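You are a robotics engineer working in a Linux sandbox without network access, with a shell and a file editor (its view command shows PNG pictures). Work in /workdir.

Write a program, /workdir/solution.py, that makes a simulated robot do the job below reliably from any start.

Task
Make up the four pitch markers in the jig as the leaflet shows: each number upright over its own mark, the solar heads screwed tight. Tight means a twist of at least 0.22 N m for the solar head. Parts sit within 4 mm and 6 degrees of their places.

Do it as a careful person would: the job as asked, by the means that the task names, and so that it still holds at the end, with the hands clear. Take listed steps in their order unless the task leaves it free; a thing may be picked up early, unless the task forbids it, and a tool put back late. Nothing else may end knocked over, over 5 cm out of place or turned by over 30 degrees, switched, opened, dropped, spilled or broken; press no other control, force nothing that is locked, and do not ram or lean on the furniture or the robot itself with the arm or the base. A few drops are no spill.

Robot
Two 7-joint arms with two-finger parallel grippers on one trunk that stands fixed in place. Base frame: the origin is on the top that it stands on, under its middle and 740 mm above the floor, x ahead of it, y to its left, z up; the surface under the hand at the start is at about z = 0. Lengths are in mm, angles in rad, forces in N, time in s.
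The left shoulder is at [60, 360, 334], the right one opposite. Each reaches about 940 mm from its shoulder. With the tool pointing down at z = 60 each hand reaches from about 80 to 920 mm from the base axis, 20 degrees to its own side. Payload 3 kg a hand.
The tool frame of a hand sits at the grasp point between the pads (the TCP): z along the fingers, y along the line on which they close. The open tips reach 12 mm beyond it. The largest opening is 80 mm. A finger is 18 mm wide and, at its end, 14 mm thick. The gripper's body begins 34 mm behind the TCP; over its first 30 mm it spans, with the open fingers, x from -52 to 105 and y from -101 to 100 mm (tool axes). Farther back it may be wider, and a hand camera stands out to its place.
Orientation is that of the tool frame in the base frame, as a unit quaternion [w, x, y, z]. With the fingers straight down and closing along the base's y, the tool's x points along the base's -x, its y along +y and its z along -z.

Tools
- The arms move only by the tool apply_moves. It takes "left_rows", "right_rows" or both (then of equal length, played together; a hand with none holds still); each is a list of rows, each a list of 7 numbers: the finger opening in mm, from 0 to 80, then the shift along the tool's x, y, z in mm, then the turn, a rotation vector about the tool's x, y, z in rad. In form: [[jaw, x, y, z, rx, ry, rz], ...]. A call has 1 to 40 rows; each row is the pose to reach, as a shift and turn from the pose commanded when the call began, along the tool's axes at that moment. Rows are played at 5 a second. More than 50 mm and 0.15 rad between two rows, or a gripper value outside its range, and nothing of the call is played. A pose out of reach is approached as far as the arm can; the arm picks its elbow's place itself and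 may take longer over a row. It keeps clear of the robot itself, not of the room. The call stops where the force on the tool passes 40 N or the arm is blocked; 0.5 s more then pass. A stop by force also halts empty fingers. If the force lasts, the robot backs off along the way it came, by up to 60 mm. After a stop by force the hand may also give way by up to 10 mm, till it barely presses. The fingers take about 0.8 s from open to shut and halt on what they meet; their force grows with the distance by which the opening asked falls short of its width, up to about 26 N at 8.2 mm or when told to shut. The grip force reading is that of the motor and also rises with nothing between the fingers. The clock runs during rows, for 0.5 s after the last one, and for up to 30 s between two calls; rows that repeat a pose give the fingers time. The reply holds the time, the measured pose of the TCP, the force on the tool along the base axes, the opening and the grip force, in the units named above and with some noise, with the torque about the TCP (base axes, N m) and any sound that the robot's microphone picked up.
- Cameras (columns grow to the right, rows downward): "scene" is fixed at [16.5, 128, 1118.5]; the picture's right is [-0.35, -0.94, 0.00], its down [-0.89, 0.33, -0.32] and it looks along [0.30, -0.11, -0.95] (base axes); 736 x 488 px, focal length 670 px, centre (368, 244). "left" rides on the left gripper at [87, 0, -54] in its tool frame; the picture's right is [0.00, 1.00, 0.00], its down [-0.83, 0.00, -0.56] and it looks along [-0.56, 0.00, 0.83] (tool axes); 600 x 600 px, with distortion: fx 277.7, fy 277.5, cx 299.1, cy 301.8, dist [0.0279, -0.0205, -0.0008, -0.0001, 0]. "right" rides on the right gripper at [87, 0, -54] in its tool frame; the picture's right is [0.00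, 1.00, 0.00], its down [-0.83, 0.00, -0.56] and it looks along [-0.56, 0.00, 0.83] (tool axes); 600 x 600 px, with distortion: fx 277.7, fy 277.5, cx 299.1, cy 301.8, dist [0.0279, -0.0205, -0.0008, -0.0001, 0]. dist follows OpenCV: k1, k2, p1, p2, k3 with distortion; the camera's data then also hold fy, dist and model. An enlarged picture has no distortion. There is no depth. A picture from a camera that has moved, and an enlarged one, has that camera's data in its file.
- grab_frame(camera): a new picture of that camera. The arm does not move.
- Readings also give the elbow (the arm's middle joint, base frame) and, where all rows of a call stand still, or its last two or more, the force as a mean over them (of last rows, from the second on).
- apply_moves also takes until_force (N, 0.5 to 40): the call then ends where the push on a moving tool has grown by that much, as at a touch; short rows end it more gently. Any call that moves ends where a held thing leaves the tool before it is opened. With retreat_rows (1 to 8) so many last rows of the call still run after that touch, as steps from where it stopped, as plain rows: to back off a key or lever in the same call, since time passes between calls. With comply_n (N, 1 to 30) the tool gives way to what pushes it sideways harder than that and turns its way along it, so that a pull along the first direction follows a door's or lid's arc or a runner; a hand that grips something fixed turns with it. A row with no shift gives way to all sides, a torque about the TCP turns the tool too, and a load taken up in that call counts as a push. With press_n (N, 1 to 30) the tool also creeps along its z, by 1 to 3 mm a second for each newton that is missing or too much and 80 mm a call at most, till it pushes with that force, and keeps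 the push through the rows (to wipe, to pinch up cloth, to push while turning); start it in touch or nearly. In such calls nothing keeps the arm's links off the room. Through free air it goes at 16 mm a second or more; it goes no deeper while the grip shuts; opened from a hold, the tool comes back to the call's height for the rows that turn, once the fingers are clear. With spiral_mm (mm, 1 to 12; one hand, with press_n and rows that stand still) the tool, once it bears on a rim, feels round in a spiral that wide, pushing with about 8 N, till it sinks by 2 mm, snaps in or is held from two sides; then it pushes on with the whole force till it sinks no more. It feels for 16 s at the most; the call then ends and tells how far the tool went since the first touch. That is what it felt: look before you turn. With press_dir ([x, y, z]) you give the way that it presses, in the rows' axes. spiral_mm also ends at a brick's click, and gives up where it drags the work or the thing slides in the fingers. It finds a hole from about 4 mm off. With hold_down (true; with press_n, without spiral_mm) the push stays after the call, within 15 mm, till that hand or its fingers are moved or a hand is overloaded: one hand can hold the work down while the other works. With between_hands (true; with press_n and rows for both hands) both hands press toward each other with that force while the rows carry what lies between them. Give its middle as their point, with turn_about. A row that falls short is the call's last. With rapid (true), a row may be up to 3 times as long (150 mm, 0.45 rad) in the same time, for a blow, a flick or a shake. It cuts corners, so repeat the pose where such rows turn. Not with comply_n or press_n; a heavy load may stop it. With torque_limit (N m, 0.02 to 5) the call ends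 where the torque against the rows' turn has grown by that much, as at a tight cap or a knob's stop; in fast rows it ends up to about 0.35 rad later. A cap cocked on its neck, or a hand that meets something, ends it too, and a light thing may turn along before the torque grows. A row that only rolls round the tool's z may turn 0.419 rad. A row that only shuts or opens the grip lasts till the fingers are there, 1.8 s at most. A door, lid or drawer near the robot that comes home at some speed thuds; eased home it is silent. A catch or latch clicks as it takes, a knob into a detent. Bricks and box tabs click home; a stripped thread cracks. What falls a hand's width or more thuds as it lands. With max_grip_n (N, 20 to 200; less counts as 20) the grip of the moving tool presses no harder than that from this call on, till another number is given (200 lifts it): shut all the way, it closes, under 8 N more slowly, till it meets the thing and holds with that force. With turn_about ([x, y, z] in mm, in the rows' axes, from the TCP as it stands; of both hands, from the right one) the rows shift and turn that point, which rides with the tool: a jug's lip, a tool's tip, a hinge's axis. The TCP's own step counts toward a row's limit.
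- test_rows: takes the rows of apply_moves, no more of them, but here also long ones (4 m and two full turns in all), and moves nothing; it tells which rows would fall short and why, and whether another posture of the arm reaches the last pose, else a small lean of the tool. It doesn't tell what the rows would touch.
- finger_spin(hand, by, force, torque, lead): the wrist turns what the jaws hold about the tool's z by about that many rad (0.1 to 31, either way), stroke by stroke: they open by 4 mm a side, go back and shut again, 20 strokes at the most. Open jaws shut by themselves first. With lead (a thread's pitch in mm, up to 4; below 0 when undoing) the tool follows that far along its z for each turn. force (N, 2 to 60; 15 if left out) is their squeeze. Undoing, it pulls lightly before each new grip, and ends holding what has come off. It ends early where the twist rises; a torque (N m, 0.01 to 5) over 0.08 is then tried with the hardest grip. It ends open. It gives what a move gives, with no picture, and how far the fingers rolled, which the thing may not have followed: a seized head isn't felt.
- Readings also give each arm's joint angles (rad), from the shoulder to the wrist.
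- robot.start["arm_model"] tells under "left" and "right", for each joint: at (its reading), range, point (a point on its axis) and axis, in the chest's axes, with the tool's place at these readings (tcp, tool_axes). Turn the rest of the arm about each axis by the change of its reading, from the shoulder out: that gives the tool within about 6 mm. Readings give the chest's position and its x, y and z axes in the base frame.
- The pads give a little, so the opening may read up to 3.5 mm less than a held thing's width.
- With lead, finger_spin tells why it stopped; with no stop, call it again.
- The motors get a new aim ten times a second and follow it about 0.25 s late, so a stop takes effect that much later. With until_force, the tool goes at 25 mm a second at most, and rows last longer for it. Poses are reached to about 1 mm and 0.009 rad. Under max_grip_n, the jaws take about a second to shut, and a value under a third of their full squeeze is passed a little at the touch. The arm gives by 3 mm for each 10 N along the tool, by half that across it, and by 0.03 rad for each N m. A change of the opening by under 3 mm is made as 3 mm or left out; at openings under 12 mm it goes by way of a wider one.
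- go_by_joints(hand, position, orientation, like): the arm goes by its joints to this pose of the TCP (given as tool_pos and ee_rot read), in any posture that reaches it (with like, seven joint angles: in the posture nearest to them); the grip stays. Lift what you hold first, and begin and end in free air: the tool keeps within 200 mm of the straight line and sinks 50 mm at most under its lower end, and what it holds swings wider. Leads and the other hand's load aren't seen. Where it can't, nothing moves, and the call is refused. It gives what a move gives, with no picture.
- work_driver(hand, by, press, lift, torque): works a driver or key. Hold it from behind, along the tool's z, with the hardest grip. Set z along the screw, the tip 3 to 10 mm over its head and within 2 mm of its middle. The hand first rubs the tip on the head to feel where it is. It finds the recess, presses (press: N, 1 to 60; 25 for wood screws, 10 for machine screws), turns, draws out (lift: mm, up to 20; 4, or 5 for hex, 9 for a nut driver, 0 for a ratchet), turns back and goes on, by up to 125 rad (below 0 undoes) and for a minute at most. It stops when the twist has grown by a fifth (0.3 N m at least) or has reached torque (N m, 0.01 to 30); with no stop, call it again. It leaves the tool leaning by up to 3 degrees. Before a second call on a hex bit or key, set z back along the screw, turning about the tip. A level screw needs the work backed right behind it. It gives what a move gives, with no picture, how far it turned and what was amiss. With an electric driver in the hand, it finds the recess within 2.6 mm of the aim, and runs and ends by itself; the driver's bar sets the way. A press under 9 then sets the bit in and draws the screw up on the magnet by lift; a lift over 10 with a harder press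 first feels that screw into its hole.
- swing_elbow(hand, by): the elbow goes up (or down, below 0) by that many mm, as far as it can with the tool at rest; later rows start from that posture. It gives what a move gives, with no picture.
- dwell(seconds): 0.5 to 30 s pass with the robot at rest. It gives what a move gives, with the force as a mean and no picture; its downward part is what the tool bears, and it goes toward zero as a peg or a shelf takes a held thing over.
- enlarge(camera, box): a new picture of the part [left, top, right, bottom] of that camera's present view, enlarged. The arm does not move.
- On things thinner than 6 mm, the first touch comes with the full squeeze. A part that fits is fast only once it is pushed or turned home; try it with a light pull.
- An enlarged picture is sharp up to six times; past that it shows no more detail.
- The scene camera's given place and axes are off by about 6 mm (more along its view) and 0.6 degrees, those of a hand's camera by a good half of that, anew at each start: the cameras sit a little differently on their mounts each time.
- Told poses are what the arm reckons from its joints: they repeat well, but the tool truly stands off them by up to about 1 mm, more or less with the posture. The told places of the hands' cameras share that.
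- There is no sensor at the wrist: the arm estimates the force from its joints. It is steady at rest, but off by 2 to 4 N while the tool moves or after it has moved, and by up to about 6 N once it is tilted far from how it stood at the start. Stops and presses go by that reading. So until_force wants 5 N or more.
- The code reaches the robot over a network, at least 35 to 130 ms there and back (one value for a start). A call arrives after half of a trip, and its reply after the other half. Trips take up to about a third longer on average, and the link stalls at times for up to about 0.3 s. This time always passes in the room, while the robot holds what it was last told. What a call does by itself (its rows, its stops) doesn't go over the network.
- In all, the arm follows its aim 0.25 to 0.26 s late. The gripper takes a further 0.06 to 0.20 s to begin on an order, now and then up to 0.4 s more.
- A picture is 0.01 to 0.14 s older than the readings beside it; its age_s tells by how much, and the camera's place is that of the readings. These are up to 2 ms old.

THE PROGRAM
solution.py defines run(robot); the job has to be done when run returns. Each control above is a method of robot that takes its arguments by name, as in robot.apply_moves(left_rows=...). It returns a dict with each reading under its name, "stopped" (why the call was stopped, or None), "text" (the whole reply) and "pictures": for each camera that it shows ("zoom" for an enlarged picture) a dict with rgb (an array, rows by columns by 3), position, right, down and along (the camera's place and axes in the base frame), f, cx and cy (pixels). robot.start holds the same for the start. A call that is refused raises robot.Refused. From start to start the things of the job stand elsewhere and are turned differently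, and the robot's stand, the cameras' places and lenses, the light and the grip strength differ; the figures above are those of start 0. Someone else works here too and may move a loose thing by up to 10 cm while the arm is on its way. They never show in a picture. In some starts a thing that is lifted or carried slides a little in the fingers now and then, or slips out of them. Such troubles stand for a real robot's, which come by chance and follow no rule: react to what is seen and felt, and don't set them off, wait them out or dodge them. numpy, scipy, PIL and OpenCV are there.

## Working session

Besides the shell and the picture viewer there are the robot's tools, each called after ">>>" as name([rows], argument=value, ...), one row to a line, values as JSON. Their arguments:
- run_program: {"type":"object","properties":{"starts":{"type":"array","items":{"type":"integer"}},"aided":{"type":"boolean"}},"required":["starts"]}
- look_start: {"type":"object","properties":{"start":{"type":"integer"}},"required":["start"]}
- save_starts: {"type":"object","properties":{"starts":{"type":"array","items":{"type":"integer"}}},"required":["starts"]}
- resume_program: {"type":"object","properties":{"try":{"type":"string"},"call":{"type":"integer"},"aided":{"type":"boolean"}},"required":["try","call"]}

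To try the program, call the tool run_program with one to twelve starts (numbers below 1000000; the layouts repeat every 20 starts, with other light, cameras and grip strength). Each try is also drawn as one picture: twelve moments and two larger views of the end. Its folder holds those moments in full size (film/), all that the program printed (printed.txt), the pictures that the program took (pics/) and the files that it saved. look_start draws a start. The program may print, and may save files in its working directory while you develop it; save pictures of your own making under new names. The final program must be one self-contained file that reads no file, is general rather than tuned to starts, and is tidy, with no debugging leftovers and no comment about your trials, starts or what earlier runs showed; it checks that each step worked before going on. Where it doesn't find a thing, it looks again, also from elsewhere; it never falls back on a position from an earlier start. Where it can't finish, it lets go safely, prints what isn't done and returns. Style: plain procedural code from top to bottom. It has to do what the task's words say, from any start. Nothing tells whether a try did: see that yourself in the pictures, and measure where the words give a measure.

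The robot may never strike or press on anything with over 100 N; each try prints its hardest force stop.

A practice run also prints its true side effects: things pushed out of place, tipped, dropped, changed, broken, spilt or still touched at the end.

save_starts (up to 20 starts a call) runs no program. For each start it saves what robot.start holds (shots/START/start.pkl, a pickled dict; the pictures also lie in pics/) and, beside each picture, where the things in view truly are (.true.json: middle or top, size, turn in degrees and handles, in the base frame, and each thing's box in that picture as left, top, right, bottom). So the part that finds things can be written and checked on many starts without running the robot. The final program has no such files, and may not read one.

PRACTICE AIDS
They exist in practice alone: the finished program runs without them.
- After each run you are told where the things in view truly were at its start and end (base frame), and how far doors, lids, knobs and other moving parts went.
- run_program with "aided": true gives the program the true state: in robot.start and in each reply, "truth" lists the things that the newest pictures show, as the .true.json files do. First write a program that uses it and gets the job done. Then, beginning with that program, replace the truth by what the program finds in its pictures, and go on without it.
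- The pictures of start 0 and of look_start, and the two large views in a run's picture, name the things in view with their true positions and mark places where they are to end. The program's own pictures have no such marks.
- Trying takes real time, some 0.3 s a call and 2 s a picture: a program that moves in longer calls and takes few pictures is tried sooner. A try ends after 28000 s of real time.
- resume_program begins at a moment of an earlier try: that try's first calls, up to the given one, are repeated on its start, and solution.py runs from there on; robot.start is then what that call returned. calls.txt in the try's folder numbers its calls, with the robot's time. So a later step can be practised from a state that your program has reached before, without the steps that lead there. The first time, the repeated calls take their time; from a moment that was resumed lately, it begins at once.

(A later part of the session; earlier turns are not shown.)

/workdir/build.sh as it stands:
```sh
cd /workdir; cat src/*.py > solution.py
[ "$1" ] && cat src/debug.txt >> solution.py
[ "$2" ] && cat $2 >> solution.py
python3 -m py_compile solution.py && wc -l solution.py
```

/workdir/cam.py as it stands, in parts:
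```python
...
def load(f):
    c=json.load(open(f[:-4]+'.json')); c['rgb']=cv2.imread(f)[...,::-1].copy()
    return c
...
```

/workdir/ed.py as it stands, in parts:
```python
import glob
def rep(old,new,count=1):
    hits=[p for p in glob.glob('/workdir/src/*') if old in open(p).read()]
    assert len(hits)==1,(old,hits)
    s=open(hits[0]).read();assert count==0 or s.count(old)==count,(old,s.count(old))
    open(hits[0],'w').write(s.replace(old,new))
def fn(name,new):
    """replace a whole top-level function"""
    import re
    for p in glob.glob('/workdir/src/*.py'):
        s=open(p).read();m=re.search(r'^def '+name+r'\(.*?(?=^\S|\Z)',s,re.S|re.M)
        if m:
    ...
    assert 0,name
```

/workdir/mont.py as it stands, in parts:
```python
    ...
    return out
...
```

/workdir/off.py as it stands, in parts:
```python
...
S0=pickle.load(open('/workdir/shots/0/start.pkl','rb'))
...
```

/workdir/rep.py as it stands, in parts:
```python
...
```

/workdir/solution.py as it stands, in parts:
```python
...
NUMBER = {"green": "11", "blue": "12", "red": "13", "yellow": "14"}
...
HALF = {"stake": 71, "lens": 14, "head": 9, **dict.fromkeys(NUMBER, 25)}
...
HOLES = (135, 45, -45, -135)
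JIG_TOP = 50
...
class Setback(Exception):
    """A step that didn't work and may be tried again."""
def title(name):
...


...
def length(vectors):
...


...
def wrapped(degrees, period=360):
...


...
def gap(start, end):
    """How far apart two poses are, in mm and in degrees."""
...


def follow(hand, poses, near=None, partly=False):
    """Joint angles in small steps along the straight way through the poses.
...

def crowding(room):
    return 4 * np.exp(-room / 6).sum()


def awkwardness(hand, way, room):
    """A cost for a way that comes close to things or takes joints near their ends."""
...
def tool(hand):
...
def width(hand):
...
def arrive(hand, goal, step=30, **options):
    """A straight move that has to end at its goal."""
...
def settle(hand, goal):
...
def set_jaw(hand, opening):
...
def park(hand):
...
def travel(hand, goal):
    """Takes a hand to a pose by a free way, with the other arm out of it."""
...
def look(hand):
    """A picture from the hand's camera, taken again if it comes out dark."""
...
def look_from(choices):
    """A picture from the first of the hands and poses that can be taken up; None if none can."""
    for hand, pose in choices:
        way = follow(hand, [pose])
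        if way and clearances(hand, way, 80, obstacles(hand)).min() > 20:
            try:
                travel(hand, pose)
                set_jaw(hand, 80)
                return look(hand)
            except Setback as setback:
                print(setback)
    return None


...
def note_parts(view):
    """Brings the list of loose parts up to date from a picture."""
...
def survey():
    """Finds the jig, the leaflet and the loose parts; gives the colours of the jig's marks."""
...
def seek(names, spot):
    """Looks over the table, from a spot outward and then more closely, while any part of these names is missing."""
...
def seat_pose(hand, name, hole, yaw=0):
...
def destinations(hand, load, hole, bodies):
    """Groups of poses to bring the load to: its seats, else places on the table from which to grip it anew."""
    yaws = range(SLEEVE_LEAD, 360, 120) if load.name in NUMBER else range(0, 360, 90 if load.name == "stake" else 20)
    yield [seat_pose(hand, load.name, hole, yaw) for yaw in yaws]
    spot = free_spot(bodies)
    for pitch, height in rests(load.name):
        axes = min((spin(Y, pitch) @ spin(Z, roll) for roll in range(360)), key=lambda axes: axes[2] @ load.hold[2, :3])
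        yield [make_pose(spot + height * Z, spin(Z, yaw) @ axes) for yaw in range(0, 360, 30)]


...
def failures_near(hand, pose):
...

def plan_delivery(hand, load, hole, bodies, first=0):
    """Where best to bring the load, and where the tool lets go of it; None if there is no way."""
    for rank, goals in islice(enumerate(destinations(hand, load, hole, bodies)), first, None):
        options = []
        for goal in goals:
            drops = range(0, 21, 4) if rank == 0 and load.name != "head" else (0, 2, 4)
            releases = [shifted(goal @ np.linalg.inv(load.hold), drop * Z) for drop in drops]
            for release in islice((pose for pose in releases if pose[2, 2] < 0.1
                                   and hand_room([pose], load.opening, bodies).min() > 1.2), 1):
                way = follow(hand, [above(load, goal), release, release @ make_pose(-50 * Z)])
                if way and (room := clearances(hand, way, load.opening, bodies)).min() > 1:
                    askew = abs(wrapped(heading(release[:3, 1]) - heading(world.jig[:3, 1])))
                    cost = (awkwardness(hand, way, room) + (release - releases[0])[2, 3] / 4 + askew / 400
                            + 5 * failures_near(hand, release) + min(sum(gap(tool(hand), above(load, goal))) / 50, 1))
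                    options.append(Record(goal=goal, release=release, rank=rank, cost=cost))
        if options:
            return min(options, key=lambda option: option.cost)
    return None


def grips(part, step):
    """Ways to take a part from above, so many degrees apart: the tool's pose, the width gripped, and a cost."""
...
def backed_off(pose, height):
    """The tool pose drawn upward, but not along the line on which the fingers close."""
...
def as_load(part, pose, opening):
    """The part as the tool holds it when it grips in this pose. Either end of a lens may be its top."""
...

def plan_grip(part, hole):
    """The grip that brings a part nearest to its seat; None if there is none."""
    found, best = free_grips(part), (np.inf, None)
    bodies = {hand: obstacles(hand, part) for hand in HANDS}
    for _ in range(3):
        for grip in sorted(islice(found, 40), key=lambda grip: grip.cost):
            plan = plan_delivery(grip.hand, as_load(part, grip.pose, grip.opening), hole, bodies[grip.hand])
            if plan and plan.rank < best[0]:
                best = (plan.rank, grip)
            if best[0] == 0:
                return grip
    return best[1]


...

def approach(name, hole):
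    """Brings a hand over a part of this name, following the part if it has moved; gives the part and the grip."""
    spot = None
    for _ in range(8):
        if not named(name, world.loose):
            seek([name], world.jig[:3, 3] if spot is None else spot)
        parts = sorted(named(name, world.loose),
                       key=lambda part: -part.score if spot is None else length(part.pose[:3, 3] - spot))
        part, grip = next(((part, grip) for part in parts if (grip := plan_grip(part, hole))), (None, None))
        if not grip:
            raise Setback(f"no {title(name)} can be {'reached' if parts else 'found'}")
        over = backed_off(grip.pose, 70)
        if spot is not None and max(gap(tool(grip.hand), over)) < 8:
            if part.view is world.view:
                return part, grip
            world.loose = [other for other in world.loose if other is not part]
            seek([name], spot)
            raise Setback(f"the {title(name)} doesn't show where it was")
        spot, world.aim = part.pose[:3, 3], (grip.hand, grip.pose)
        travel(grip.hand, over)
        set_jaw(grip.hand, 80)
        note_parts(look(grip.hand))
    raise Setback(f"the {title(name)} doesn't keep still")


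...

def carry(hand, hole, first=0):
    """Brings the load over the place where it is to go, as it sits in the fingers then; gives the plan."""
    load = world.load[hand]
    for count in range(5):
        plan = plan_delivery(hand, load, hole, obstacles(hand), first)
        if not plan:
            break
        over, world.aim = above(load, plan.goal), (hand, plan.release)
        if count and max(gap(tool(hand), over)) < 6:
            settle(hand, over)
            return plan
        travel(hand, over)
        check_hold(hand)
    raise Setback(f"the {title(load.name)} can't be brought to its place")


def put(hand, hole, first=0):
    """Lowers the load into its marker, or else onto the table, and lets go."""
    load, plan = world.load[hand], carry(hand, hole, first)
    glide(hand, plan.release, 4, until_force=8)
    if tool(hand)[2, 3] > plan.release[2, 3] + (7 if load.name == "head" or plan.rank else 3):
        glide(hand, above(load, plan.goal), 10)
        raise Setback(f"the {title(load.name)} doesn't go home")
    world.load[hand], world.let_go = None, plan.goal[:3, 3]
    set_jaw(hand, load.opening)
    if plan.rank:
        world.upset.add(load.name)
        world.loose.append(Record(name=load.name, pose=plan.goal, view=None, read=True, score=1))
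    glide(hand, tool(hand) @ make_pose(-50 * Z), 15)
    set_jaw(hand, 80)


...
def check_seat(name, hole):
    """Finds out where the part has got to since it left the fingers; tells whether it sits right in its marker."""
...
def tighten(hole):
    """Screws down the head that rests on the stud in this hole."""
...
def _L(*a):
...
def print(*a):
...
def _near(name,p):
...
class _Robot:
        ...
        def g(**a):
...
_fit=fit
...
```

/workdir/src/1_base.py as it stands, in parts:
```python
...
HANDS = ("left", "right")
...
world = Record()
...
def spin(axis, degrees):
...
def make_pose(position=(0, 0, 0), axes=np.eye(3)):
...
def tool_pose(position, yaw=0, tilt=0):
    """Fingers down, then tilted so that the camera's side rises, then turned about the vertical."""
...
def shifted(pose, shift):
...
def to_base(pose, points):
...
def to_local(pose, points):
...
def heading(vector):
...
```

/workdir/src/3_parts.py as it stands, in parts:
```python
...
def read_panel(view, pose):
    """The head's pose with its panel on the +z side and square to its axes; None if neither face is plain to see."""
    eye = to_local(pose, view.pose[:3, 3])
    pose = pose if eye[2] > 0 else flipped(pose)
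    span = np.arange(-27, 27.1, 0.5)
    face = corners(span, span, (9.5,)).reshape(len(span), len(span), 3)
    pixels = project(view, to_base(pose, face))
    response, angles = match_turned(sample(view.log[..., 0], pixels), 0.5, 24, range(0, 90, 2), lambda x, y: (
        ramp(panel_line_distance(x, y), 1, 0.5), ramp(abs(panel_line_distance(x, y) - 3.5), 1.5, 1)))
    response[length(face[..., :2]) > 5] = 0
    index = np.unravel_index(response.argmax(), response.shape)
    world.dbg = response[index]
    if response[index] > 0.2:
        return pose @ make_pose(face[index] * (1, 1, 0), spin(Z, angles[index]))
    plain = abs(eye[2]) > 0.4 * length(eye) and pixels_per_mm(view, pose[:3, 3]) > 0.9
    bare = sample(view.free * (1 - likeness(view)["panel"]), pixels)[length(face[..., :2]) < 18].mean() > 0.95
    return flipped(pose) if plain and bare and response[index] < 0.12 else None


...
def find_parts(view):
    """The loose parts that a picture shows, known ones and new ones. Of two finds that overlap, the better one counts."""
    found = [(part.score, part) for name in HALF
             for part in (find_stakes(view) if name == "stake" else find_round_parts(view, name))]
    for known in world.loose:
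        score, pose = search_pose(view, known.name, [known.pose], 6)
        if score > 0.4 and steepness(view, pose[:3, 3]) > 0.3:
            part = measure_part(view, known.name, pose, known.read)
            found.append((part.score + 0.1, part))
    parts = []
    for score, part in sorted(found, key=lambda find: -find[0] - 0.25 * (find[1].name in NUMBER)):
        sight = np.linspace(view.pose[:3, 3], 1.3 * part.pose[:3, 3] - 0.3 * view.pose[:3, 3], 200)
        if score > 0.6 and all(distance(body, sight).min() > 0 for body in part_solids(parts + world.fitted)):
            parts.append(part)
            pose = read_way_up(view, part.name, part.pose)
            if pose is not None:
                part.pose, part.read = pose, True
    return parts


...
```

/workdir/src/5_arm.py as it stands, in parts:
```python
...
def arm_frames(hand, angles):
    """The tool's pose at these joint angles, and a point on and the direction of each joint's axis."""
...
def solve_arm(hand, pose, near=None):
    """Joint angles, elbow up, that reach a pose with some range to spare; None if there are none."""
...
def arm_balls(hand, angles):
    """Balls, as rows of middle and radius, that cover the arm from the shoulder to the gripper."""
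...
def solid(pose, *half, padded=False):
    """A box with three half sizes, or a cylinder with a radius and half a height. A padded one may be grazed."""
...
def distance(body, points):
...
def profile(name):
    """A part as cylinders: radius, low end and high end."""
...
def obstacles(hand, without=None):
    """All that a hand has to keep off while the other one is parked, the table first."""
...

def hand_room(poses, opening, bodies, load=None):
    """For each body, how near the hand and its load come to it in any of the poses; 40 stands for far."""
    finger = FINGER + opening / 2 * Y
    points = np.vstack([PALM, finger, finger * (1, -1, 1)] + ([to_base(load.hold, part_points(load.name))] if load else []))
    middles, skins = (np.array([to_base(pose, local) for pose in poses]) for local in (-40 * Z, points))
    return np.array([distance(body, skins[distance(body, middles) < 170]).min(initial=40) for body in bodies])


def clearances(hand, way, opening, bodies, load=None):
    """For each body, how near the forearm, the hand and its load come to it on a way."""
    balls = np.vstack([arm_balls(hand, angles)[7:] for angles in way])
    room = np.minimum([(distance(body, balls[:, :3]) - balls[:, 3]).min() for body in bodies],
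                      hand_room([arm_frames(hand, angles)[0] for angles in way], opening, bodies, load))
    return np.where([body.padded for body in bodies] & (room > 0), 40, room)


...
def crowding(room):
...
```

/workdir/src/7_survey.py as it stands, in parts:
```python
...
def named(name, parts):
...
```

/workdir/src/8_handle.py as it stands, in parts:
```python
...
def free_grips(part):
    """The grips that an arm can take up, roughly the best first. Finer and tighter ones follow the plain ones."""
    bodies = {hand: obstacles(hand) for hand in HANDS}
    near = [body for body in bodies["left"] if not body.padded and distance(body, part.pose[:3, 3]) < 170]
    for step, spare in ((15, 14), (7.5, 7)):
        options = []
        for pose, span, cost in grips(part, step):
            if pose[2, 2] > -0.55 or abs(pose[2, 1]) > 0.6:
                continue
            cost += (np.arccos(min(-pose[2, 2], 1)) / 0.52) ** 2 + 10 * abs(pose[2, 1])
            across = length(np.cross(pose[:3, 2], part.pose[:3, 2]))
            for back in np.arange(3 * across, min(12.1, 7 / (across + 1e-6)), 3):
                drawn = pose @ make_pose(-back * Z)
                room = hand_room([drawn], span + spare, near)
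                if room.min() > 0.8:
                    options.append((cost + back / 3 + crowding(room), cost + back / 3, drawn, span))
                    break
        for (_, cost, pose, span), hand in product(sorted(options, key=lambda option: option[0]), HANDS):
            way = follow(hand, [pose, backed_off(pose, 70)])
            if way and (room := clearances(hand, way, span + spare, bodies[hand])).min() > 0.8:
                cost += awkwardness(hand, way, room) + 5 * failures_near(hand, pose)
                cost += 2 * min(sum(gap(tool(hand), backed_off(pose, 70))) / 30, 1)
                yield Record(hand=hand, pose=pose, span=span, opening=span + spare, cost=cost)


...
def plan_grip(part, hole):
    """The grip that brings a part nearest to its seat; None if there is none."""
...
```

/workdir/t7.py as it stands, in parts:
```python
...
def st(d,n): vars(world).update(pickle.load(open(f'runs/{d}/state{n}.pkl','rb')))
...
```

```bash
cd /workdir && export OMP_NUM_THREADS=1 && cat > e4.py <<'E'
from ed import *
fn('part_solids','''
def part_solids(parts, padded=False):
    return [solid(part.pose @ make_pose((low + high) / 2 * Z), radius, (high - low) / 2, padded=padded)
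            for part in parts for radius, low, high in profile(part.name)]
''')
rep('''    return np.array([distance(body, skins[distance(body, middles) < 170]).min(initial=40) for body in bodies])
''','''    return np.array([least_room(body, distance(body, skins[distance(body, middles) < 170])) for body in bodies])
''')
rep('''def hand_room(''','''def least_room(body, distances):
    """The least of the distances from a body; 40 stands for far enough."""
    least = distances.min(initial=40)
    return 40 if body.padded and least > 0.5 else least


def hand_room(''')
rep("in any of the poses; 40 stands for far.","in any of the poses.")
fn('clearances','''
def clearances(hand, way, opening, bodies, load=None):
    """For each body, how near the forearm, the hand and its load come to it on a way."""
    balls = np.vstack([arm_balls(hand, angles)[7:] for angles in way])
    return np.minimum([least_room(body, distance(body, balls[:, :3]) - balls[:, 3]) for body in bodies],
                      hand_room([arm_frames(hand, angles)[0] for angles in way], opening, bodies, load))
''')
rep('''    bodies = {hand: obstacles(hand) for hand in HANDS}
    near = [body for body in bodies["left"] if not body.padded and distance''','''    bodies = {hand: obstacles(hand, part) + part_solids([part], padded=True) for hand in HANDS}
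    near = [body for body in bodies["left"] if distance''')
rep("    world.dbg = response[index]\n","")
E
python3 e4.py; cat > t17.py <<'E'
from off import *
from t7 import st
import collections
st('017_start4',69)
for p in named('stake',world.loose): g=plan_grip(p,-135);print(g.hand,g.pose[2,0].round(2),g.pose[2,3].round(),g.opening,round(g.cost,1))
st('017_start7',max(int(f.split('state')[1][:-4]) for f in glob.glob('runs/017_start7/state*')))
p=named('lens',world.loose)[0];print(world.jig[:3,3])
c=collections.Counter()
for hand in HANDS:
    B=obstacles(hand,p)
    for tilt in range(-45,46,15):
        row=''
        for yaw in range(0,360,10):
            pose=tool_pose(p.pose[:3,3]+9.5*Z,yaw,tilt)@make_pose(-3*Z);r=hand_room([pose],47,B);q=solve_arm(hand,pose)
            if r.min()<.8: s='h%d'%r.argmin()
            elif q is None: s='.'
            else: r=clearances(hand,[q],47,B);s='OK' if r.min()>.8 else 'a%d'%r.argmin()
            row+='%4s'%s
        print(hand[0],'%3d'%tilt,row)
print([(i,b.half) for i,b in enumerate(B[:9])])
E
python3 t17.py
```

```text
left -0.5 30.0 30 11.4
left -0.5 30.0 30 11.6
left -0.5 30.0 30 12.1
[273.52447617 -70.04400254  49.86864159]
l -45   h5  h5  h5  h5  h5  h5  h5  h5  h5  h5  h5  h5  h5  h5  h5  h5  h5  h0  h0  h6  h6  h6  h6  h6  h0  h0  h0  h0  h0  h0  h5  h5  h5  h5  h5  h5
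l -30   h5  h5  h5  h5  h5  h5  h5  h5  h5  h5  h5  h5  h5  h5  h5  h5  h5  h5  h6  h6  h6  h6  h6  h6 h56 h56 h56 h56  h5  h5  h5  h5  h5  h5  h5  h5
l -15   h5  h5  h5  h5  h5  h5  h5  h5  h5  h5  h5  h5  h5  h5  h5  h5  h5  h5  h5 h56 h56 h56  h6  h6 a28  OK h56 h56  h5  h5  h5  h5  h5  h5  h5  h5
l   0   h5  h5  h5  h5  h5  h5  h5  h5  h5  h5  h5  h5  h5  h5  h5  h5  h5  h5  h5 h56 h56 h56  h5  h5  h5  h5  h5  h5  h5  h5  h5  h5  h5  h5  h5  h5
l  15   h5  h5  h5  h5  h5  h5  h5  h5  h5  h5  h5  h5  h5  h5  h5  h5  h5  h5  h5  h5  h5  h5  h5  h5  h5  h5  h5  h5  h5  h5  h5  h5  h5  h5  h5  h5
l  30   h5  h5  h5  h5  h5  h5  h5  h5 h56 h56  h5  h5  h5  h5  h5  h5  h5  h5  h5  h5  h5  h5  h5  h5  h5  h5  h5  h5  h5  h5  h5  h5  h5  h5  h5  h5
l  45   h6  h6  h6  h6  h6 h56 h56 h56 h56  h6  h6  h5  h5  h5  h5  h5  h5  h5  h5  h5  h5  h5  h5  h5  h5  h5  h5  h5  h5  h5  h5  h5  h5  h5  h5 h56
r -45   h5  h5  h5  h5  h5  h5  h5  h5  h5  h5  h5  h5  h5  h5  h5  h5  h5  h0  h0  h6  h6  h6  h6  h6  h0  h0  h0  h0  h0  h0  h5  h5  h5  h5  h5  h5
r -30   h5  h5  h5  h5  h5  h5  h5  h5  h5  h5  h5  h5  h5  h5  h5  h5  h5  h5  h6  h6  h6  h6  h6  h6 h56 h56 h56 h56  h5  h5  h5  h5  h5  h5  h5  h5
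r -15   h5  h5  h5  h5  h5  h5  h5  h5  h5  h5  h5  h5  h5  h5  h5  h5  h5  h5  h5 h56 h56 h56  h6  h6   .   . h56 h56  h5  h5  h5  h5  h5  h5  h5  h5
r   0   h5  h5  h5  h5  h5  h5  h5  h5  h5  h5  h5  h5  h5  h5  h5  h5  h5  h5  h5 h56 h56 h56  h5  h5  h5  h5  h5  h5  h5  h5  h5  h5  h5  h5  h5  h5
r  15   h5  h5  h5  h5  h5  h5  h5  h5  h5  h5  h5  h5  h5  h5  h5  h5  h5  h5  h5  h5  h5  h5  h5  h5  h5  h5  h5  h5  h5  h5  h5  h5  h5  h5  h5  h5
r  30   h5  h5  h5  h5  h5  h5  h5  h5 h56 h56  h5  h5  h5  h5  h5  h5  h5  h5  h5  h5  h5  h5  h5  h5  h5  h5  h5  h5  h5  h5  h5  h5  h5  h5  h5  h5
r  45   h6  h6  h6  h6  h6 h56 h56 h56 h56  h6  h6  h5  h5  h5  h5  h5  h5  h5  h5  h5  h5  h5  h5  h5  h5  h5  h5  h5  h5  h5  h5  h5  h5  h5  h5 h56
[(0, (2000, 2000, 500)), (1, (58, 30, 60)), (2, (56, 20)), (3, (40, 400)), (4, (103, 400)), (5, (103, 400)), (6, (30, 180, 25)), (7, (12, 202, 8)), (8, (500, 2000, 2000))]
```

```bash
cd /workdir && export OMP_NUM_THREADS=1 && cat > t17.py <<'E'
from off import *
from t7 import st
st('017_start4',69)
p=named('stake',world.loose)[1]
world.cradle = [make_pose(part.pose[:3, 3], spin(Z, heading(part.pose[:3, 2]))) for part in named("stake", world.loose)]
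for g in sorted(islice(free_grips(p),40),key=lambda g:g.cost)[:8]: print(g.hand,g.pose[2,:2].round(2),to_local(p.pose,g.pose[:3,3]).round(),round(g.cost,1))
B=obstacles('left',p)+part_solids([p])
for s in(16,19,22):
  for t in(30,45):
    pose=tool_pose(to_base(p.pose,s*Z),heading(p.pose[:3,2]),t)@make_pose(-2.2*Z);r=hand_room([pose],30,B)
    print(s,t,[(b.half,float(x.round(1))) for b,x in zip(B,r) if x<12],crowding(r))
E
python3 t17.py
```

```text
left [0.38 0.  ] [-3. -0. 23.] 13.6
left [0.26 0.  ] [-3. -0. 23.] 13.8
left [0.26 0.  ] [-3. -0. 23.] 14.0
left [0.5 0. ] [-2. -0. 23.] 14.2
left [0.5 0. ] [-2. -0. 23.] 14.5
left [0.13 0.  ] [-3. -0. 22.] 14.5
left [-0.38  0.  ] [-3. -0. 23.] 14.8
left [ 0.38 -0.13] [-3.  0. 23.] 14.9
16 30 [((60, 25, 3), 9.0), ((60, 25, 3), 9.0), ((8, 39.0), 7.3), ((8, 39.0), 7.1)] 7.21518829682401
16 45 [((60, 25, 3), 8.7), ((5, 25, 13), 8.7), ((60, 25, 3), 8.7), ((5, 25, 13), 8.7), ((8, 39.0), 3.5), ((4, 5.5), 8.5), ((8, 39.0), 2.4), ((4, 5.5), 8.7), ((8, 39.0), 3.5), ((4, 5.5), 5.6)] 15.781000840515578
19 30 [((60, 25, 3), 9.0), ((5, 25, 13), 9.7), ((60, 25, 3), 9.0), ((5, 25, 13), 9.7), ((8, 39.0), 7.3), ((8, 39.0), 7.1)] 7.684821210856793
19 45 [((60, 25, 3), 8.7), ((5, 25, 13), 6.9), ((60, 25, 3), 8.7), ((5, 25, 13), 6.9), ((8, 39.0), 3.5), ((4, 5.5), 7.5), ((8, 39.0), 2.4), ((4, 5.5), 7.7), ((8, 39.0), 3.5), ((4, 5.5), 7.6)] 16.122621745777856
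22 30 [((60, 25, 3), 9.0), ((5, 25, 13), 7.3), ((60, 25, 3), 9.0), ((5, 25, 13), 7.2), ((8, 39.0), 7.3), ((8, 39.0), 7.1)] 8.451432386770792
22 45 [((60, 25, 3), 8.7), ((5, 25, 13), 5.0), ((60, 25, 3), 8.7), ((5, 25, 13), 5.0), ((8, 39.0), 4.0), ((4, 5.5), 7.5), ((8, 39.0), 2.4), ((4, 5.5), 7.6), ((8, 39.0), 3.9), ((4, 5.5), 7.5)] 16.626400989943107
```

```bash
cd /workdir && export OMP_NUM_THREADS=1 && cat > e5.py <<'E'
from ed import *
fn('crowding','''
def crowding(room):
    return 5 * length(np.exp(-room / 6))
''')
rep('''    yield [seat_pose(hand, load.name, hole, yaw) for yaw in yaws]
''','''    yield [seat_pose(hand, load.name, hole, yaw) for yaw in yaws if hole]
''')
rep("def plan_delivery(hand, load, hole, bodies, first=0):","def plan_delivery(hand, load, hole, bodies):")
rep("islice(enumerate(destinations(hand, load, hole, bodies)), first, None)","enumerate(destinations(hand, load, hole, bodies))")
rep("def carry(hand, hole, first=0):","def carry(hand, hole):")
rep("obstacles(hand), first)","obstacles(hand))")
rep("def put(hand, hole, first=0):","def put(hand, hole):")
rep("carry(hand, hole, first)","carry(hand, hole)")
fn('free_grips','''
def free_grips(part, step, spare, more=()):
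    """The grips that an arm can take up with the fingers so much wider than the part, roughly the best first."""
    bodies = {hand: [*obstacles(hand, part), *part_solids([part], padded=True), *more] for hand in HANDS}
    near = [body for body in bodies["left"] if distance(body, part.pose[:3, 3]) < 170]
    options = []
    for pose, span, cost in grips(part, step):
        if pose[2, 2] > -0.55 or abs(pose[2, 1]) > 0.6:
            continue
        cost += (np.arccos(min(-pose[2, 2], 1)) / 0.52) ** 2 + 10 * abs(pose[2, 1])
        across = length(np.cross(pose[:3, 2], part.pose[:3, 2]))
        for back in np.arange(3 * across, min(12.1, 7 / (across + 1e-6)), 3):
            drawn = pose @ make_pose(-back * Z)
            room = hand_room([drawn], span + spare, near)
            if room.min() > 0.8:
                options.append((cost + back / 3 + crowding(room), cost + back / 3, drawn, span))
                break
    for (_, cost, pose, span), hand in product(sorted(options, key=lambda option: option[0]), HANDS):
        way = follow(hand, [pose, backed_off(pose, 70)])
        if way and (room := clearances(hand, way, span + spare, bodies[hand])).min() > 0.8:
            cost += awkwardness(hand, way, room) + 5 * failures_near(hand, pose)
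            cost += 2 * min(sum(gap(tool(hand), backed_off(pose, 70))) / 30, 1)
            yield Record(hand=hand, pose=pose, span=span, opening=span + spare, cost=cost)
''')
fn('plan_grip','''
def plan_grip(part, hole):
    """The grip that brings a part nearest to its seat; None if there is none."""
    bodies, best = {hand: obstacles(hand, part) for hand in HANDS}, (np.inf, None)
    for step, spare, count in ((15, 14, 40), (7.5, 7, 100)):
        for grip in sorted(islice(free_grips(part, step, spare), count), key=lambda grip: grip.cost):
            plan = plan_delivery(grip.hand, as_load(part, grip.pose, grip.opening), hole, bodies[grip.hand])
            if plan and plan.rank < best[0]:
                best = (plan.rank, grip)
            if best[0] == (0 if hole else 1):
                return grip
    return best[1]
''')
fn('approach','''
def approach(name, hole, spot):
    """Brings a hand over the part of this name nearest to a spot, following it if it moves; gives it and its grip."""
    for count in range(8):
        if not named(name, world.loose):
            seek([name], spot)
        parts = sorted(named(name, world.loose), key=lambda part: length(part.pose[:3, 3] - spot))
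        part, grip = next(((part, grip) for part in parts if (grip := plan_grip(part, hole))), (None, None))
        if not grip:
            raise Setback(f"no {title(name)} can be {'reached' if parts else 'found'}")
        over, spot, world.aim = backed_off(grip.pose, 70), part.pose[:3, 3], (grip.hand, grip.pose)
        if count and max(gap(tool(grip.hand), over)) < 8:
            if part.view is world.view:
                return part, grip
            forget(part)
            raise Setback(f"the {title(name)} doesn't show where it was")
        travel(grip.hand, over)
        set_jaw(grip.hand, 80)
        note_parts(look(grip.hand))
    raise Setback(f"the {title(name)} doesn't keep still")


def forget(part):
    """Takes a part off the list of loose ones; it is looked for anew unless a hand takes it up."""
    world.loose = [other for other in world.loose if other is not part]
    world.last_seen = part.pose[:3, 3]
''')
fn('pick','''
def pick(name, hole, spot):
    """Takes up a part of this name, unless a hand holds one already; gives the hand."""
    for hand in HANDS:
        if world.load[hand]:
            return hand
    part, grip = approach(name, hole, spot)
    hand = grip.hand
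    forget(part)
    world.jaw[hand] = grip.opening
    arrive(hand, backed_off(grip.pose, 32), 15)
    arrive(hand, grip.pose, 5, until_force=10)
    settle(hand, grip.pose)
    set_jaw(hand, 0)
    if abs(width(hand) + 1 - grip.span) > 3.5:
        set_jaw(hand, grip.opening)
        raise Setback(f"the fingers didn't close on the {title(name)}")
    world.load[hand], world.last_seen = as_load(part, tool(hand), grip.opening), None
    arrive(hand, backed_off(grip.pose, 100 if part.pose[2, 3] > JIG_TOP else 50), 15)
    return hand
''')
import glob
for p in glob.glob('src/*'): s=open(p).read();open(p,'w').write(s.replace('let_go','last_seen'))
E
python3 e5.py
cat > src/9_run.py <<'E'
# ---------------------------------------------------------------- the job

def keep_trying(step, *arguments):
    """Repeats a step until it tells that it is done; gives False if it never is."""
    world.failed = []
    for _ in range(14):
        world.aim = None
        try:
            if step(*arguments):
                return True
        except Setback as setback:
            print(setback)
            world.failed += [world.aim] if world.aim else []
    return False


def cramped_parts():
    """The loose parts that the finished markers would leave no room to grip."""
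    markers = part_solids(Record(name=name, pose=seat_pose("left", name, hole)) for name in HALF for hole in HOLES)
    return [part for part in world.loose if part.name != "stake" and not any(free_grips(part, 15, 14, markers))]


def move_aside(part):
    """Stands a part in an open place on the table."""
    if world.last_seen is None:
        put(pick(part.name, None, part.pose[:3, 3]), None)
    check_seat(part.name, None)
    return all(gap(part.pose, other.pose)[0] > 20 for other in world.loose)


def fit(name, hole):
    """Brings a part of this name into the marker in this hole, or a step nearer; tells whether it is in."""
    if not any(part.hole == hole for part in named(name, world.fitted)):
        if world.last_seen is None:
            put(pick(name, hole, to_base(world.jig, hole * Y)), hole)
        if not check_seat(name, hole):
            return False
    if name == "head":
        tighten(hole)
    return True


def stand_clear(hand):
    """Puts down what the hand holds and takes it away from the work."""
    if world.load[hand]:
        put(hand, None)
    park(hand)
    return True


def run(robot):
    vars(world).update(robot=robot, reading=dict(robot.start), jig=None, leaflet=None, last_seen=None, view=None,
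                       loose=[], fitted=[], cradle=[], failed=[], upset=set(), jig_for={}, cast={},
                       mount={hand: np.zeros(6) for hand in HANDS}, load=dict.fromkeys(HANDS), jaw=dict.fromkeys(HANDS, 80))
    try:
        colours = survey()
        for part in cramped_parts():
            if plan_grip(part, None):
                keep_trying(move_aside, part)
        steps = list(zip(["stake"] * 4 + list(colours) + ["lens"] * 4 + ["head"] * 4, HOLES * 4))
        while steps and keep_trying(fit, *steps[0]):
            steps.pop(0)
        for name, hole in steps:
            print(f"not done: the {title(name)} of marker {HOLES.index(hole) + 1} from the left")
    except Setback as setback:
        print(f"no marker is done: {setback}")
    for hand in sorted(HANDS, key=lambda hand: tool(hand)[2, 3]):
        keep_trying(stand_clear, hand)
E
python3 - <<'E'
s=open('/workdir/src/debug.txt').read()
a=s.index("_fit=fit");b=s.index("_run=run")
s=s[:a]+'''_fit=fit
def fit(*a):
    _T['step']=a;_L('STEP',*a)
    _pk.dump({k:([Record(**{x:y for x,y in vars(p).items() if x!='view'},view=None) for p in x] if k=='loose' else {a:b for a,b in x.items() if a.startswith(('left','right','chest'))} if k=='reading' else x) for k,x in vars(world).items() if k not in('robot','view')},open(f"state{_T['n']}.pkl",'wb'))
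    r=_fit(*a);p=seat_pose('left',*a[:2])[:3,3];t=_near(a[0],p)
    if r: _L('DONE',*a,t and ((t['centre']-p).round(1).tolist(),t['yaw'],t['tilt']),[wrapped(_near(n,p)['yaw']+90,120) for n in NUMBER if _near(n,p) and _near(n,p)['centre'][2]>70])
    return r
'''+s[b:]
s=s.replace("'fit','w',","'fit','w','keep_trying',")
open('/workdir/src/debug.txt','w').write(s)
E
./build.sh debug; python3 -m pyflakes solution.py 2>&1 | head
```

```text
1437 solution.py
python3.13: No module named pyflakes
```

>>> run_program(starts=[7], aided=true)

```text
start 7: the program ran to its end; ended at 594 s after 295 calls; force stops 0; side effects: none; picture: runs/019_start7/film.png
truly, at the start (base frame, mm): marker stake middle [404.0, 290.0, 28.0], turned -102.0 degrees; green number sleeve middle [71.0, 170.0, 25.0], turned 42.0 degrees; marker lens middle [166.0, -250.0, 14.0], turned -160.0 degrees; marker stake middle [394.0, 241.0, 28.0], turned -102.0 degrees; blue number sleeve middle [175.0, 172.0, 25.0], turned 175.0 degrees; marker lens middle [249.0, -371.0, 14.0], turned -64.0 degrees; marker stake middle [384.0, 192.0, 28.0], turned -102.0 degrees; red number sleeve middle [101.0, 53.0, 25.0], turned -111.0 degrees; marker lens middle [412.0, -65.0, 14.0], turned 158.0 degrees; marker stake middle [374.0, 143.0, 28.0], turned -102.0 degrees; yellow number sleeve middle [424.0, 9.0, 25.0], turned -62.0 degrees; marker lens middle [365.0, -532.0, 14.0], turned -177.0 degrees; solar head middle [36.0, -209.0, 9.0], turned 65.0 degrees; solar head middle [330.0, -362.0, 9.0], turned -174.0 degrees; solar head middle [437.0, -306.0, 9.0], turned -4.0 degrees; solar head middle [416.0, -146.0, 9.0], turned -155.0 degrees
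truly, at the end (base frame, mm): marker stake middle [274.0, -205.0, 73.0], turned 90.0 degrees; green number sleeve middle [274.0, 65.0, 80.0], turned 156.0 degrees; marker lens middle [166.0, -250.0, 14.0], turned -160.0 degrees; marker stake middle [274.0, -115.0, 73.0], turned 90.0 degrees; blue number sleeve middle [273.0, -26.0, 80.0], turned 155.0 degrees; marker lens middle [274.0, -26.0, 119.0], turned -64.0 degrees; marker stake middle [274.0, -26.0, 73.0], turned 0.0 degrees; red number sleeve middle [274.0, -115.0, 80.0], turned 152.0 degrees; marker lens middle [273.0, 65.0, 119.0], turned 178.0 degrees; marker stake middle [274.0, 65.0, 73.0], turned 90.0 degrees; yellow number sleeve middle [273.0, -206.0, 80.0], turned -85.0 degrees; marker lens middle [274.0, -115.0, 119.0], turned -177.0 degrees; solar head middle [36.0, -209.0, 9.0], turned 65.0 degrees; solar head middle [330.0, -362.0, 9.0], turned -174.0 degrees; solar head middle [437.0, -306.0, 9.0], turned -4.0 degrees; solar head middle [416.0, -146.0, 9.0], turned -155.0 degrees
CRASH
```

```bash
cd /workdir && python3 rep.py; grep -E "GRIP|DONE" runs/019_start7/log.txt | cut -c1-140 | awk '!s[substr($0,index($0,"]"))]++' | head -38; grep -c FALSE runs/019_start7/log.txt
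```

```text
== runs/019_start7
11 [295 594s] PRINT no lens can be reached
11 [295 594s] PRINT not done: the lens of marker 4 from the left
11 [295 594s] CRASH Traceback (most recent call last):
11 SystemError: many
11 [295 594s] END 322.88
[51 67s] GRIP lens [165.6, -249.7, 14.0] [-0.0, 0.0, 1.0] None 5.71
[51 67s] GRIP stake [372.47, 144.63, 28.0] [0.98, -0.21, -0.0] ('left', -12, 0.5, 30, 11.1) 4.62
[54 103s] GRIP stake [373.47, 143.53, 28.0] [0.98, -0.19, -0.0] ('left', -11, 0.5, 30, 9.7) 4.73
[69 134s] DONE stake 135 ([0.5, 0.1, 0.1], 90.0, 0) []
[69 134s] GRIP stake [383.45, 192.43, 28.0] [0.98, -0.2, 0.0] ('right', -191, 0.0, 30, 15.6) 7.32
[76 156s] GRIP stake [382.83, 192.66, 28.0] [0.98, -0.2, 0.0] ('right', -191, 0.0, 30, 13.5) 5.79
[92 190s] DONE stake 45 ([0.5, 0.1, 0.1], 0.0, 0) []
[92 190s] GRIP stake [392.82, 241.53, 28.0] [0.98, -0.2, 0.0] ('left', -12, 0.5, 30, 11.2) 3.38
[99 205s] GRIP stake [393.41, 241.63, 28.0] [0.98, -0.2, -0.0] ('left', -11, 0.5, 30, 9.4) 3.37
[114 235s] DONE stake -45 ([0.4, 0.1, 0.1], 90.0, 0) []
[114 235s] GRIP stake [403.37, 290.47, 28.0] [0.98, -0.2, -0.0] ('left', -11, 0.5, 30, 10.5) 2.39
[119 246s] GRIP stake [403.63, 290.48, 28.0] [0.98, -0.2, -0.0] ('left', -11, 0.5, 30, 8.7) 2.46
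[138 279s] DONE stake -135 ([0.4, 0.1, 0.1], 90.0, 0) []
[138 279s] GRIP green [68.37, 173.44, 25.0] [-0.0, 0.0, 1.0] ('right', -210, -0.5, 57.6, 5.0) 2.11
[146 296s] GRIP green [71.69, 170.11, 25.0] [-0.0, 0.0, 1.0] ('right', -210, -0.5, 57.6, 3.2) 2.14
[163 330s] DONE green 135 ([0.5, 1.1, 0.1], 156.0, 0) [6.0]
[163 330s] GRIP blue [172.65, 174.95, 25.0] [-0.0, -0.0, 1.0] ('right', 90, -0.0, 57.6, 2.1) 2.22
[168 342s] GRIP blue [174.27, 171.9, 25.0] [-0.0, -0.0, 1.0] ('right', 90, -0.0, 57.6, 0.3) 2.25
[188 374s] DONE blue 45 ([-0.5, -0.9, 0.1], 155.0, 0) [6.0, 5.0]
[188 374s] GRIP red [99.13, 54.13, 25.0] [0.0, 0.0, 1.0] ('right', -135, -0.5, 57.6, 6.1) 2.49
[193 384s] GRIP red [101.3, 53.16, 25.0] [0.0, 0.0, 1.0] ('right', -135, -0.5, 57.6, 4.1) 2.45
[210 414s] DONE red -45 ([0.4, 1.1, 0.1], 152.0, 0) [6.0, 5.0, 2.0]
[210 414s] GRIP yellow [423.94, 9.32, 25.0] [0.0, 0.0, 1.0] ('left', -45, 0.0, 57.6, 2.3) 3.15
[216 428s] GRIP yellow [424.38, 9.51, 25.0] [0.0, 0.0, 1.0] ('left', -45, 0.0, 57.6, 0.4) 2.28
[233 460s] DONE yellow -135 ([-0.6, -0.9, 0.1], -85.0, 0) [6.0, 5.0, 2.0, 5.0]
[233 460s] GRIP lens [411.72, -65.27, 14.0] [-0.0, 0.0, 1.0] ('left', -45, 0.0, 53.6, 2.8) 2.63
[238 468s] GRIP lens [411.84, -65.27, 14.0] [-0.0, 0.0, 1.0] ('left', -45, 0.0, 53.6, 0.8) 2.64
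[254 495s] DONE lens 135 ([-0.5, 0.1, 0.1], 178.0, 0) [6.0, 5.0, 2.0, 5.0]
[254 495s] GRIP lens [165.6, -249.7, 14.0] [-0.0, 0.0, 1.0] None 11.78
[254 495s] GRIP lens [247.31, -372.09, 14.0] [-0.0, 0.0, 1.0] ('left', 0, 0.5, 53.6, 6.8) 2.93
[258 516s] GRIP lens [248.3, -370.21, 14.0] [-0.0, 0.0, 1.0] ('left', 0, 0.5, 53.6, 4.9) 3.03
[274 545s] DONE lens 45 ([0.4, -0.9, 0.1], -64.0, 0) [6.0, 5.0, 2.0, 5.0]
[274 545s] GRIP lens [164.72, -249.32, 14.0] [-0.0, 0.0, 1.0] None 11.03
[274 545s] GRIP lens [365.67, -535.01, 14.0] [-0.0, 0.0, 1.0] ('right', 30, 0.0, 53.6, 3.3) 1.7
[279 567s] GRIP lens [364.01, -532.13, 14.0] [-0.0, -0.0, 1.0] ('right', 30, 0.0, 53.6, 1.6) 1.66
[295 594s] DONE lens -45 ([0.4, 0.1, 0.1], -177.0, 0) [6.0, 5.0, 2.0, 5.0]
[295 594s] GRIP lens [164.72, -249.32, 14.0] [-0.0, 0.0, 1.0] None 11.11
[295 594s] GRIP lens [164.72, -249.32, 14.0] [-0.0, 0.0, 1.0] None 11.08
1
```

```bash
cd /workdir && export OMP_NUM_THREADS=1 && cat > t17.py <<'E'
from off import *
from t7 import st
st('019_start7',51)
p=min(named('lens',world.loose),key=lambda p:p.pose[0,3])
for hand in HANDS:
    B=obstacles(hand,p)
    for tilt in (-45,-30,-15,30,45):
        row=''
        for yaw in range(0,360,15):
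            pose=tool_pose(p.pose[:3,3]+9.5*Z,yaw,tilt)@make_pose(-3*Z);r=hand_room([pose],47,B);q=follow(hand,[pose,shifted(pose,70*Z)])
            if r.min()<.8: continue
            elif not q: s='.'
            else: r=clearances(hand,q,47,B);s='OK' if r.min()>.8 else 'a%d(%d)'%(r.argmin(),r.min())
            row+=' %d:%s'%(yaw,s)
        print(hand[0],'%3d'%tilt,row)
B=obstacles('left',p);print([(i,b.half,b.pose[:3,3].round().tolist()) for i,b in enumerate(B) if i in(11,12,13,27,28)])
print(np.round(S0['arm_model']['left']['range'],2).tolist())
E
python3 t17.py
```

```text
l -45 
l -30 
l -15  240:a40(-9) 255:a40(0)
l  30 
l  45 
r -45 
r -30 
r -15  240:. 255:.
r  30 
r  45 
[(11, (60, 25, 3), [383.0, 194.0, 3.0]), (12, (5, 25, 13), [427.0, 185.0, 14.0]), (13, (5, 25, 13), [339.0, 204.0, 14.0]), (27, (np.float64(82.0), np.float64(72.0)), [-97.0, -320.0, 618.0]), (28, (np.float64(82.0), np.float64(72.0)), [-1.0, -345.0, 670.0])]
[[-2.86, 2.86], [-1.73, 1.73], [-2.86, 2.86], [0.1, 3.04], [-2.86, 2.86], [-0.58, 3.12], [-3.65, 2.08]]
```

View /workdir/runs/019_start7/film.png

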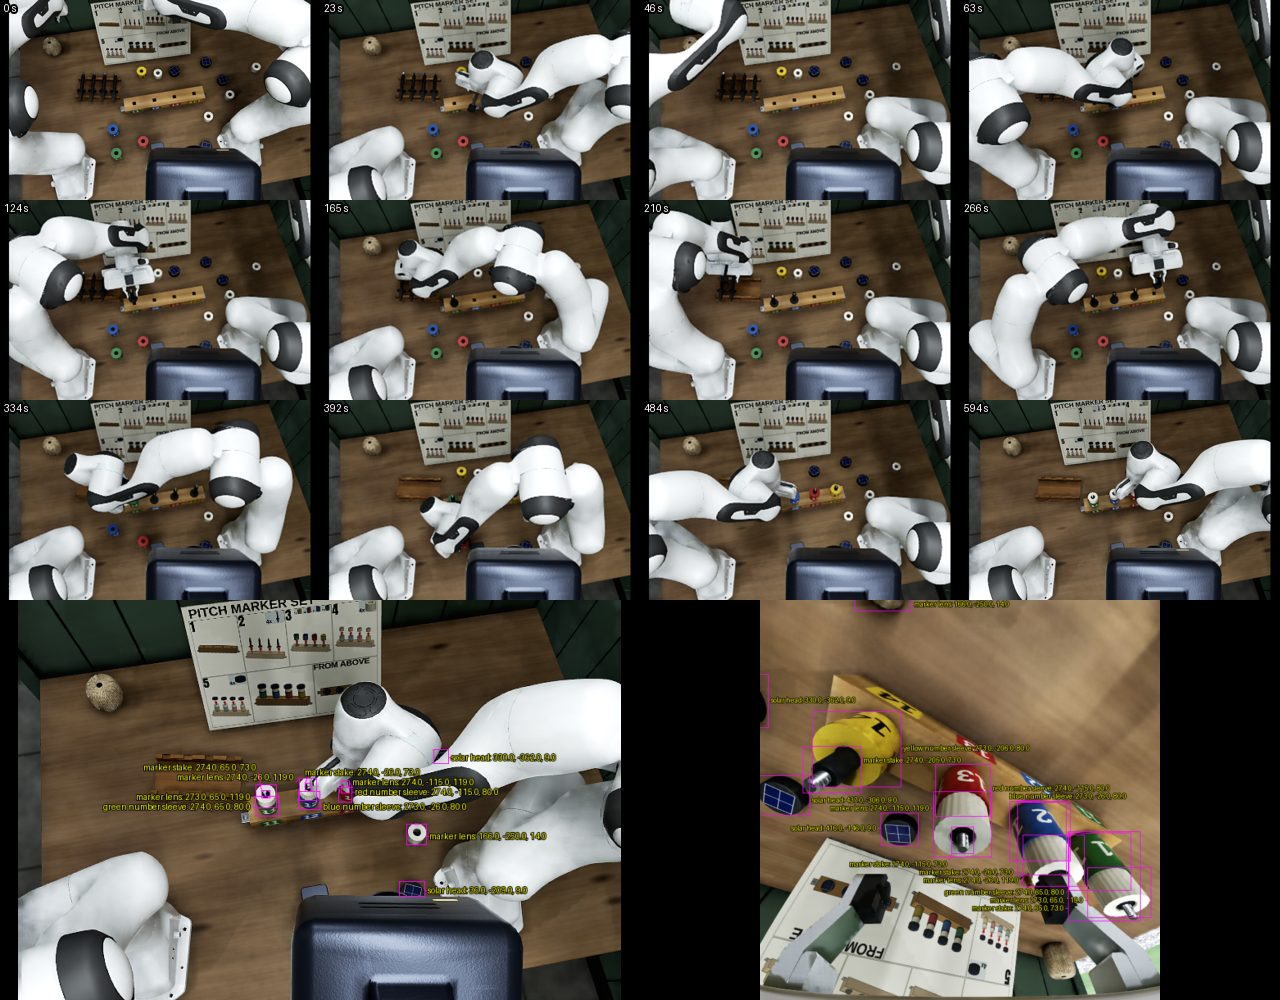

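```bash
cd /workdir && cat > x1.py <<'E'
def run(robot):
    vars(world).update(_pk.load(open('/workdir/runs/019_start7/state51.pkl','rb')))
    robot=_Robot(robot);world.robot=robot;world.reading.update(robot.start)
    robot.start=_pk.load(open('/workdir/shots/7/start.pkl','rb'))
    P=_bi.print
    p=np.array([166,-250,26.5]);seen=set()
    for hand,home in (('left',tool_pose((230,-190,160),230,-10)),('right',tool_pose((300,-170,160),45,20))):
        travel(hand,home)
        for tilt in (-22,-15,-7.5,0,7.5,15,30):
            row=''
            for yaw in ((180,195,210,225,240,255,270) if tilt<=0 else (0,15,30,45,60,75,90)):
                pose=tool_pose(p,yaw,tilt);T=np.linalg.inv(tool(hand))
                rows=[[47,*(T@q)[:3,3],*cv2.Rodrigues((T@q)[:3,:3])[0][:,0]] for q in (make_pose(home[:3,3],pose[:3,:3]),shifted(pose,70*Z),pose)]
                r=robot.test_rows(**{hand+'_rows':np.array(rows).tolist()})
                import re
                k=re.sub(r'[-\d.]+','#',r['text'])
                if k not in seen: seen.add(k);P(hand,tilt,yaw,r['text'][:420])
                row+=' %d:%s'%(yaw,'/'.join(re.findall(r'(\d+) mm',r['text'])[:2])+('P' if 'go_by_joints' in r['text'] else '') or 'ok')
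            P(hand,tilt,row)
E
./build.sh debug x1.py; sed -n 49,53p runs/019_start7/calls.txt | cut -c1-100
```

```text
1456 solution.py
49 65.8 s go_by_joints
50 66.9 s dwell
51 67.0 s grab_frame
52 102.1 s go_by_joints
53 103.2 s dwell
```

>>> resume_program(try="019_start7", call=50)

```text
start 7: the program ran to its end; ended at 86 s after 103 calls; force stops 0; side effects: none; picture: runs/020_start7/film.png
truly, at the start (base frame, mm): marker stake middle [404.0, 290.0, 28.0], turned -102.0 degrees; green number sleeve middle [71.0, 170.0, 25.0], turned 42.0 degrees; marker lens middle [166.0, -250.0, 14.0], turned -160.0 degrees; marker stake middle [394.0, 241.0, 28.0], turned -102.0 degrees; blue number sleeve middle [175.0, 172.0, 25.0], turned 175.0 degrees; marker lens middle [249.0, -371.0, 14.0], turned -64.0 degrees; marker stake middle [384.0, 192.0, 28.0], turned -102.0 degrees; red number sleeve middle [101.0, 53.0, 25.0], turned -111.0 degrees; marker lens middle [412.0, -65.0, 14.0], turned 158.0 degrees; marker stake middle [374.0, 143.0, 28.0], turned -102.0 degrees; yellow number sleeve middle [424.0, 9.0, 25.0], turned -62.0 degrees; marker lens middle [365.0, -532.0, 14.0], turned -177.0 degrees; solar head middle [36.0, -209.0, 9.0], turned 65.0 degrees; solar head middle [330.0, -362.0, 9.0], turned -174.0 degrees; solar head middle [437.0, -306.0, 9.0], turned -4.0 degrees; solar head middle [416.0, -146.0, 9.0], turned -155.0 degrees
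truly, at the end (base frame, mm): marker stake middle [404.0, 290.0, 28.0], turned -102.0 degrees; green number sleeve middle [71.0, 170.0, 25.0], turned 42.0 degrees; marker lens middle [166.0, -250.0, 14.0], turned -160.0 degrees; marker stake middle [394.0, 241.0, 28.0], turned -102.0 degrees; blue number sleeve middle [175.0, 172.0, 25.0], turned 175.0 degrees; marker lens middle [249.0, -371.0, 14.0], turned -64.0 degrees; marker stake middle [384.0, 192.0, 28.0], turned -102.0 degrees; red number sleeve middle [101.0, 53.0, 25.0], turned -111.0 degrees; marker lens middle [412.0, -65.0, 14.0], turned 158.0 degrees; marker stake middle [374.0, 143.0, 28.0], turned -102.0 degrees; yellow number sleeve middle [424.0, 9.0, 25.0], turned -62.0 degrees; marker lens middle [365.0, -532.0, 14.0], turned -177.0 degrees; solar head middle [36.0, -209.0, 9.0], turned 65.0 degrees; solar head middle [330.0, -362.0, 9.0], turned -174.0 degrees; solar head middle [437.0, -306.0, 9.0], turned -4.0 degrees; solar head middle [416.0, -146.0, 9.0], turned -155.0 degrees
ar posture reaches the last pose from here; it does with the tool turned by [-0.454, 0.262, 0.0] rad about the base axes)
left 15  0:0 15:0 30:0 45:0 60:0 75:0 90:0
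left 30  0:ok 15:0 30:0 45:0 60:0 75:0 90:ok
right -22 180 right hand would fall short: row 2, 3 (row 2: joint 2, 4 at its end (1 is at the shoulder); short by 40.0 mm and 0.0 rad; another posture of the arm reaches the last pose)
right -22 225 right hand would fall short: row 2, 3 (row 2: the arm would meet the robot's body; short by 47.0 mm and 0.0 rad; another posture of the arm reaches the last pose)
right -22 240 right hand would fall short: row 2, 3 (row 2: joint 2, 4, 7 at its end (1 is at the shoulder); short by 24.0 mm and 0.0 rad; another posture of the arm reaches the last pose)
right -22 255 right hand would fall short: row 2, 3 (row 2: joint 4 at its end (1 is at the shoulder); short by 36.0 mm and 0.0 rad; another posture of the arm reaches the last pose)
right -22  180:0 195:0 210:0 225:0 240:0 255:0 270:0
right -15 180 right hand would fall short: row 2, 3 (row 2: joint 4 at its end (1 is at the shoulder); short by 69.0 mm and 0.0 rad; no clear posture reaches the last pose from here; it does with the tool turned by [-0.244, 0.0, 0.07] rad about the base axes)
right -15  180:0 195:0 210:0 225:0 240:0 255:0 270:0
right -7.5  180:0 195:0 210:0 225:0 240:0 255:0 270:0
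right 0 180 right hand would fall short: row 2, 3 (row 2: the arm would meet the robot's body; short by 134.0 mm and 0.0 rad; no clear posture reaches the last pose from here; it does with the tool turned by [-0.367, 0.367, 0.0] rad about the base axes)
right 0  180:0 195:0 210:0 225:0 240:0 255:0 270:0
right 7.5  0:0 15:0 30:0 45:0 60:0 75:0 90:0
right 15 45 right hand would fall short: row 2, 3 (row 2: joint 2, 4 at its end (1 is at the shoulder); short by 52.0 mm and 0.0 rad; no clear posture reaches the last pose from here; it does with the tool turned by [-0.506, 0.017, 0.105] rad about the base axes)
right 15  0:0 15:0 30:0 45:0 60:0 75:0 90:0
right 30 15 right hand would fall short: row 3 (row 3: the arm would meet the robot's body; short by 35.0 mm and 0.0 rad; no clear posture reaches the last pose from here; it does with the tool turned by [-0.227, -0.052, 0.14] rad about the base axes)
right 30 90 right hand would fall short: row 2 (row 2: joint 2, 4 at its end (1 is at the shoulder); short by 12.0 mm and 0.0 rad; another posture of the arm reaches the last pose)
right 30  0:0 15:0 30:0 45:0 60:0 75:0 90:0
```

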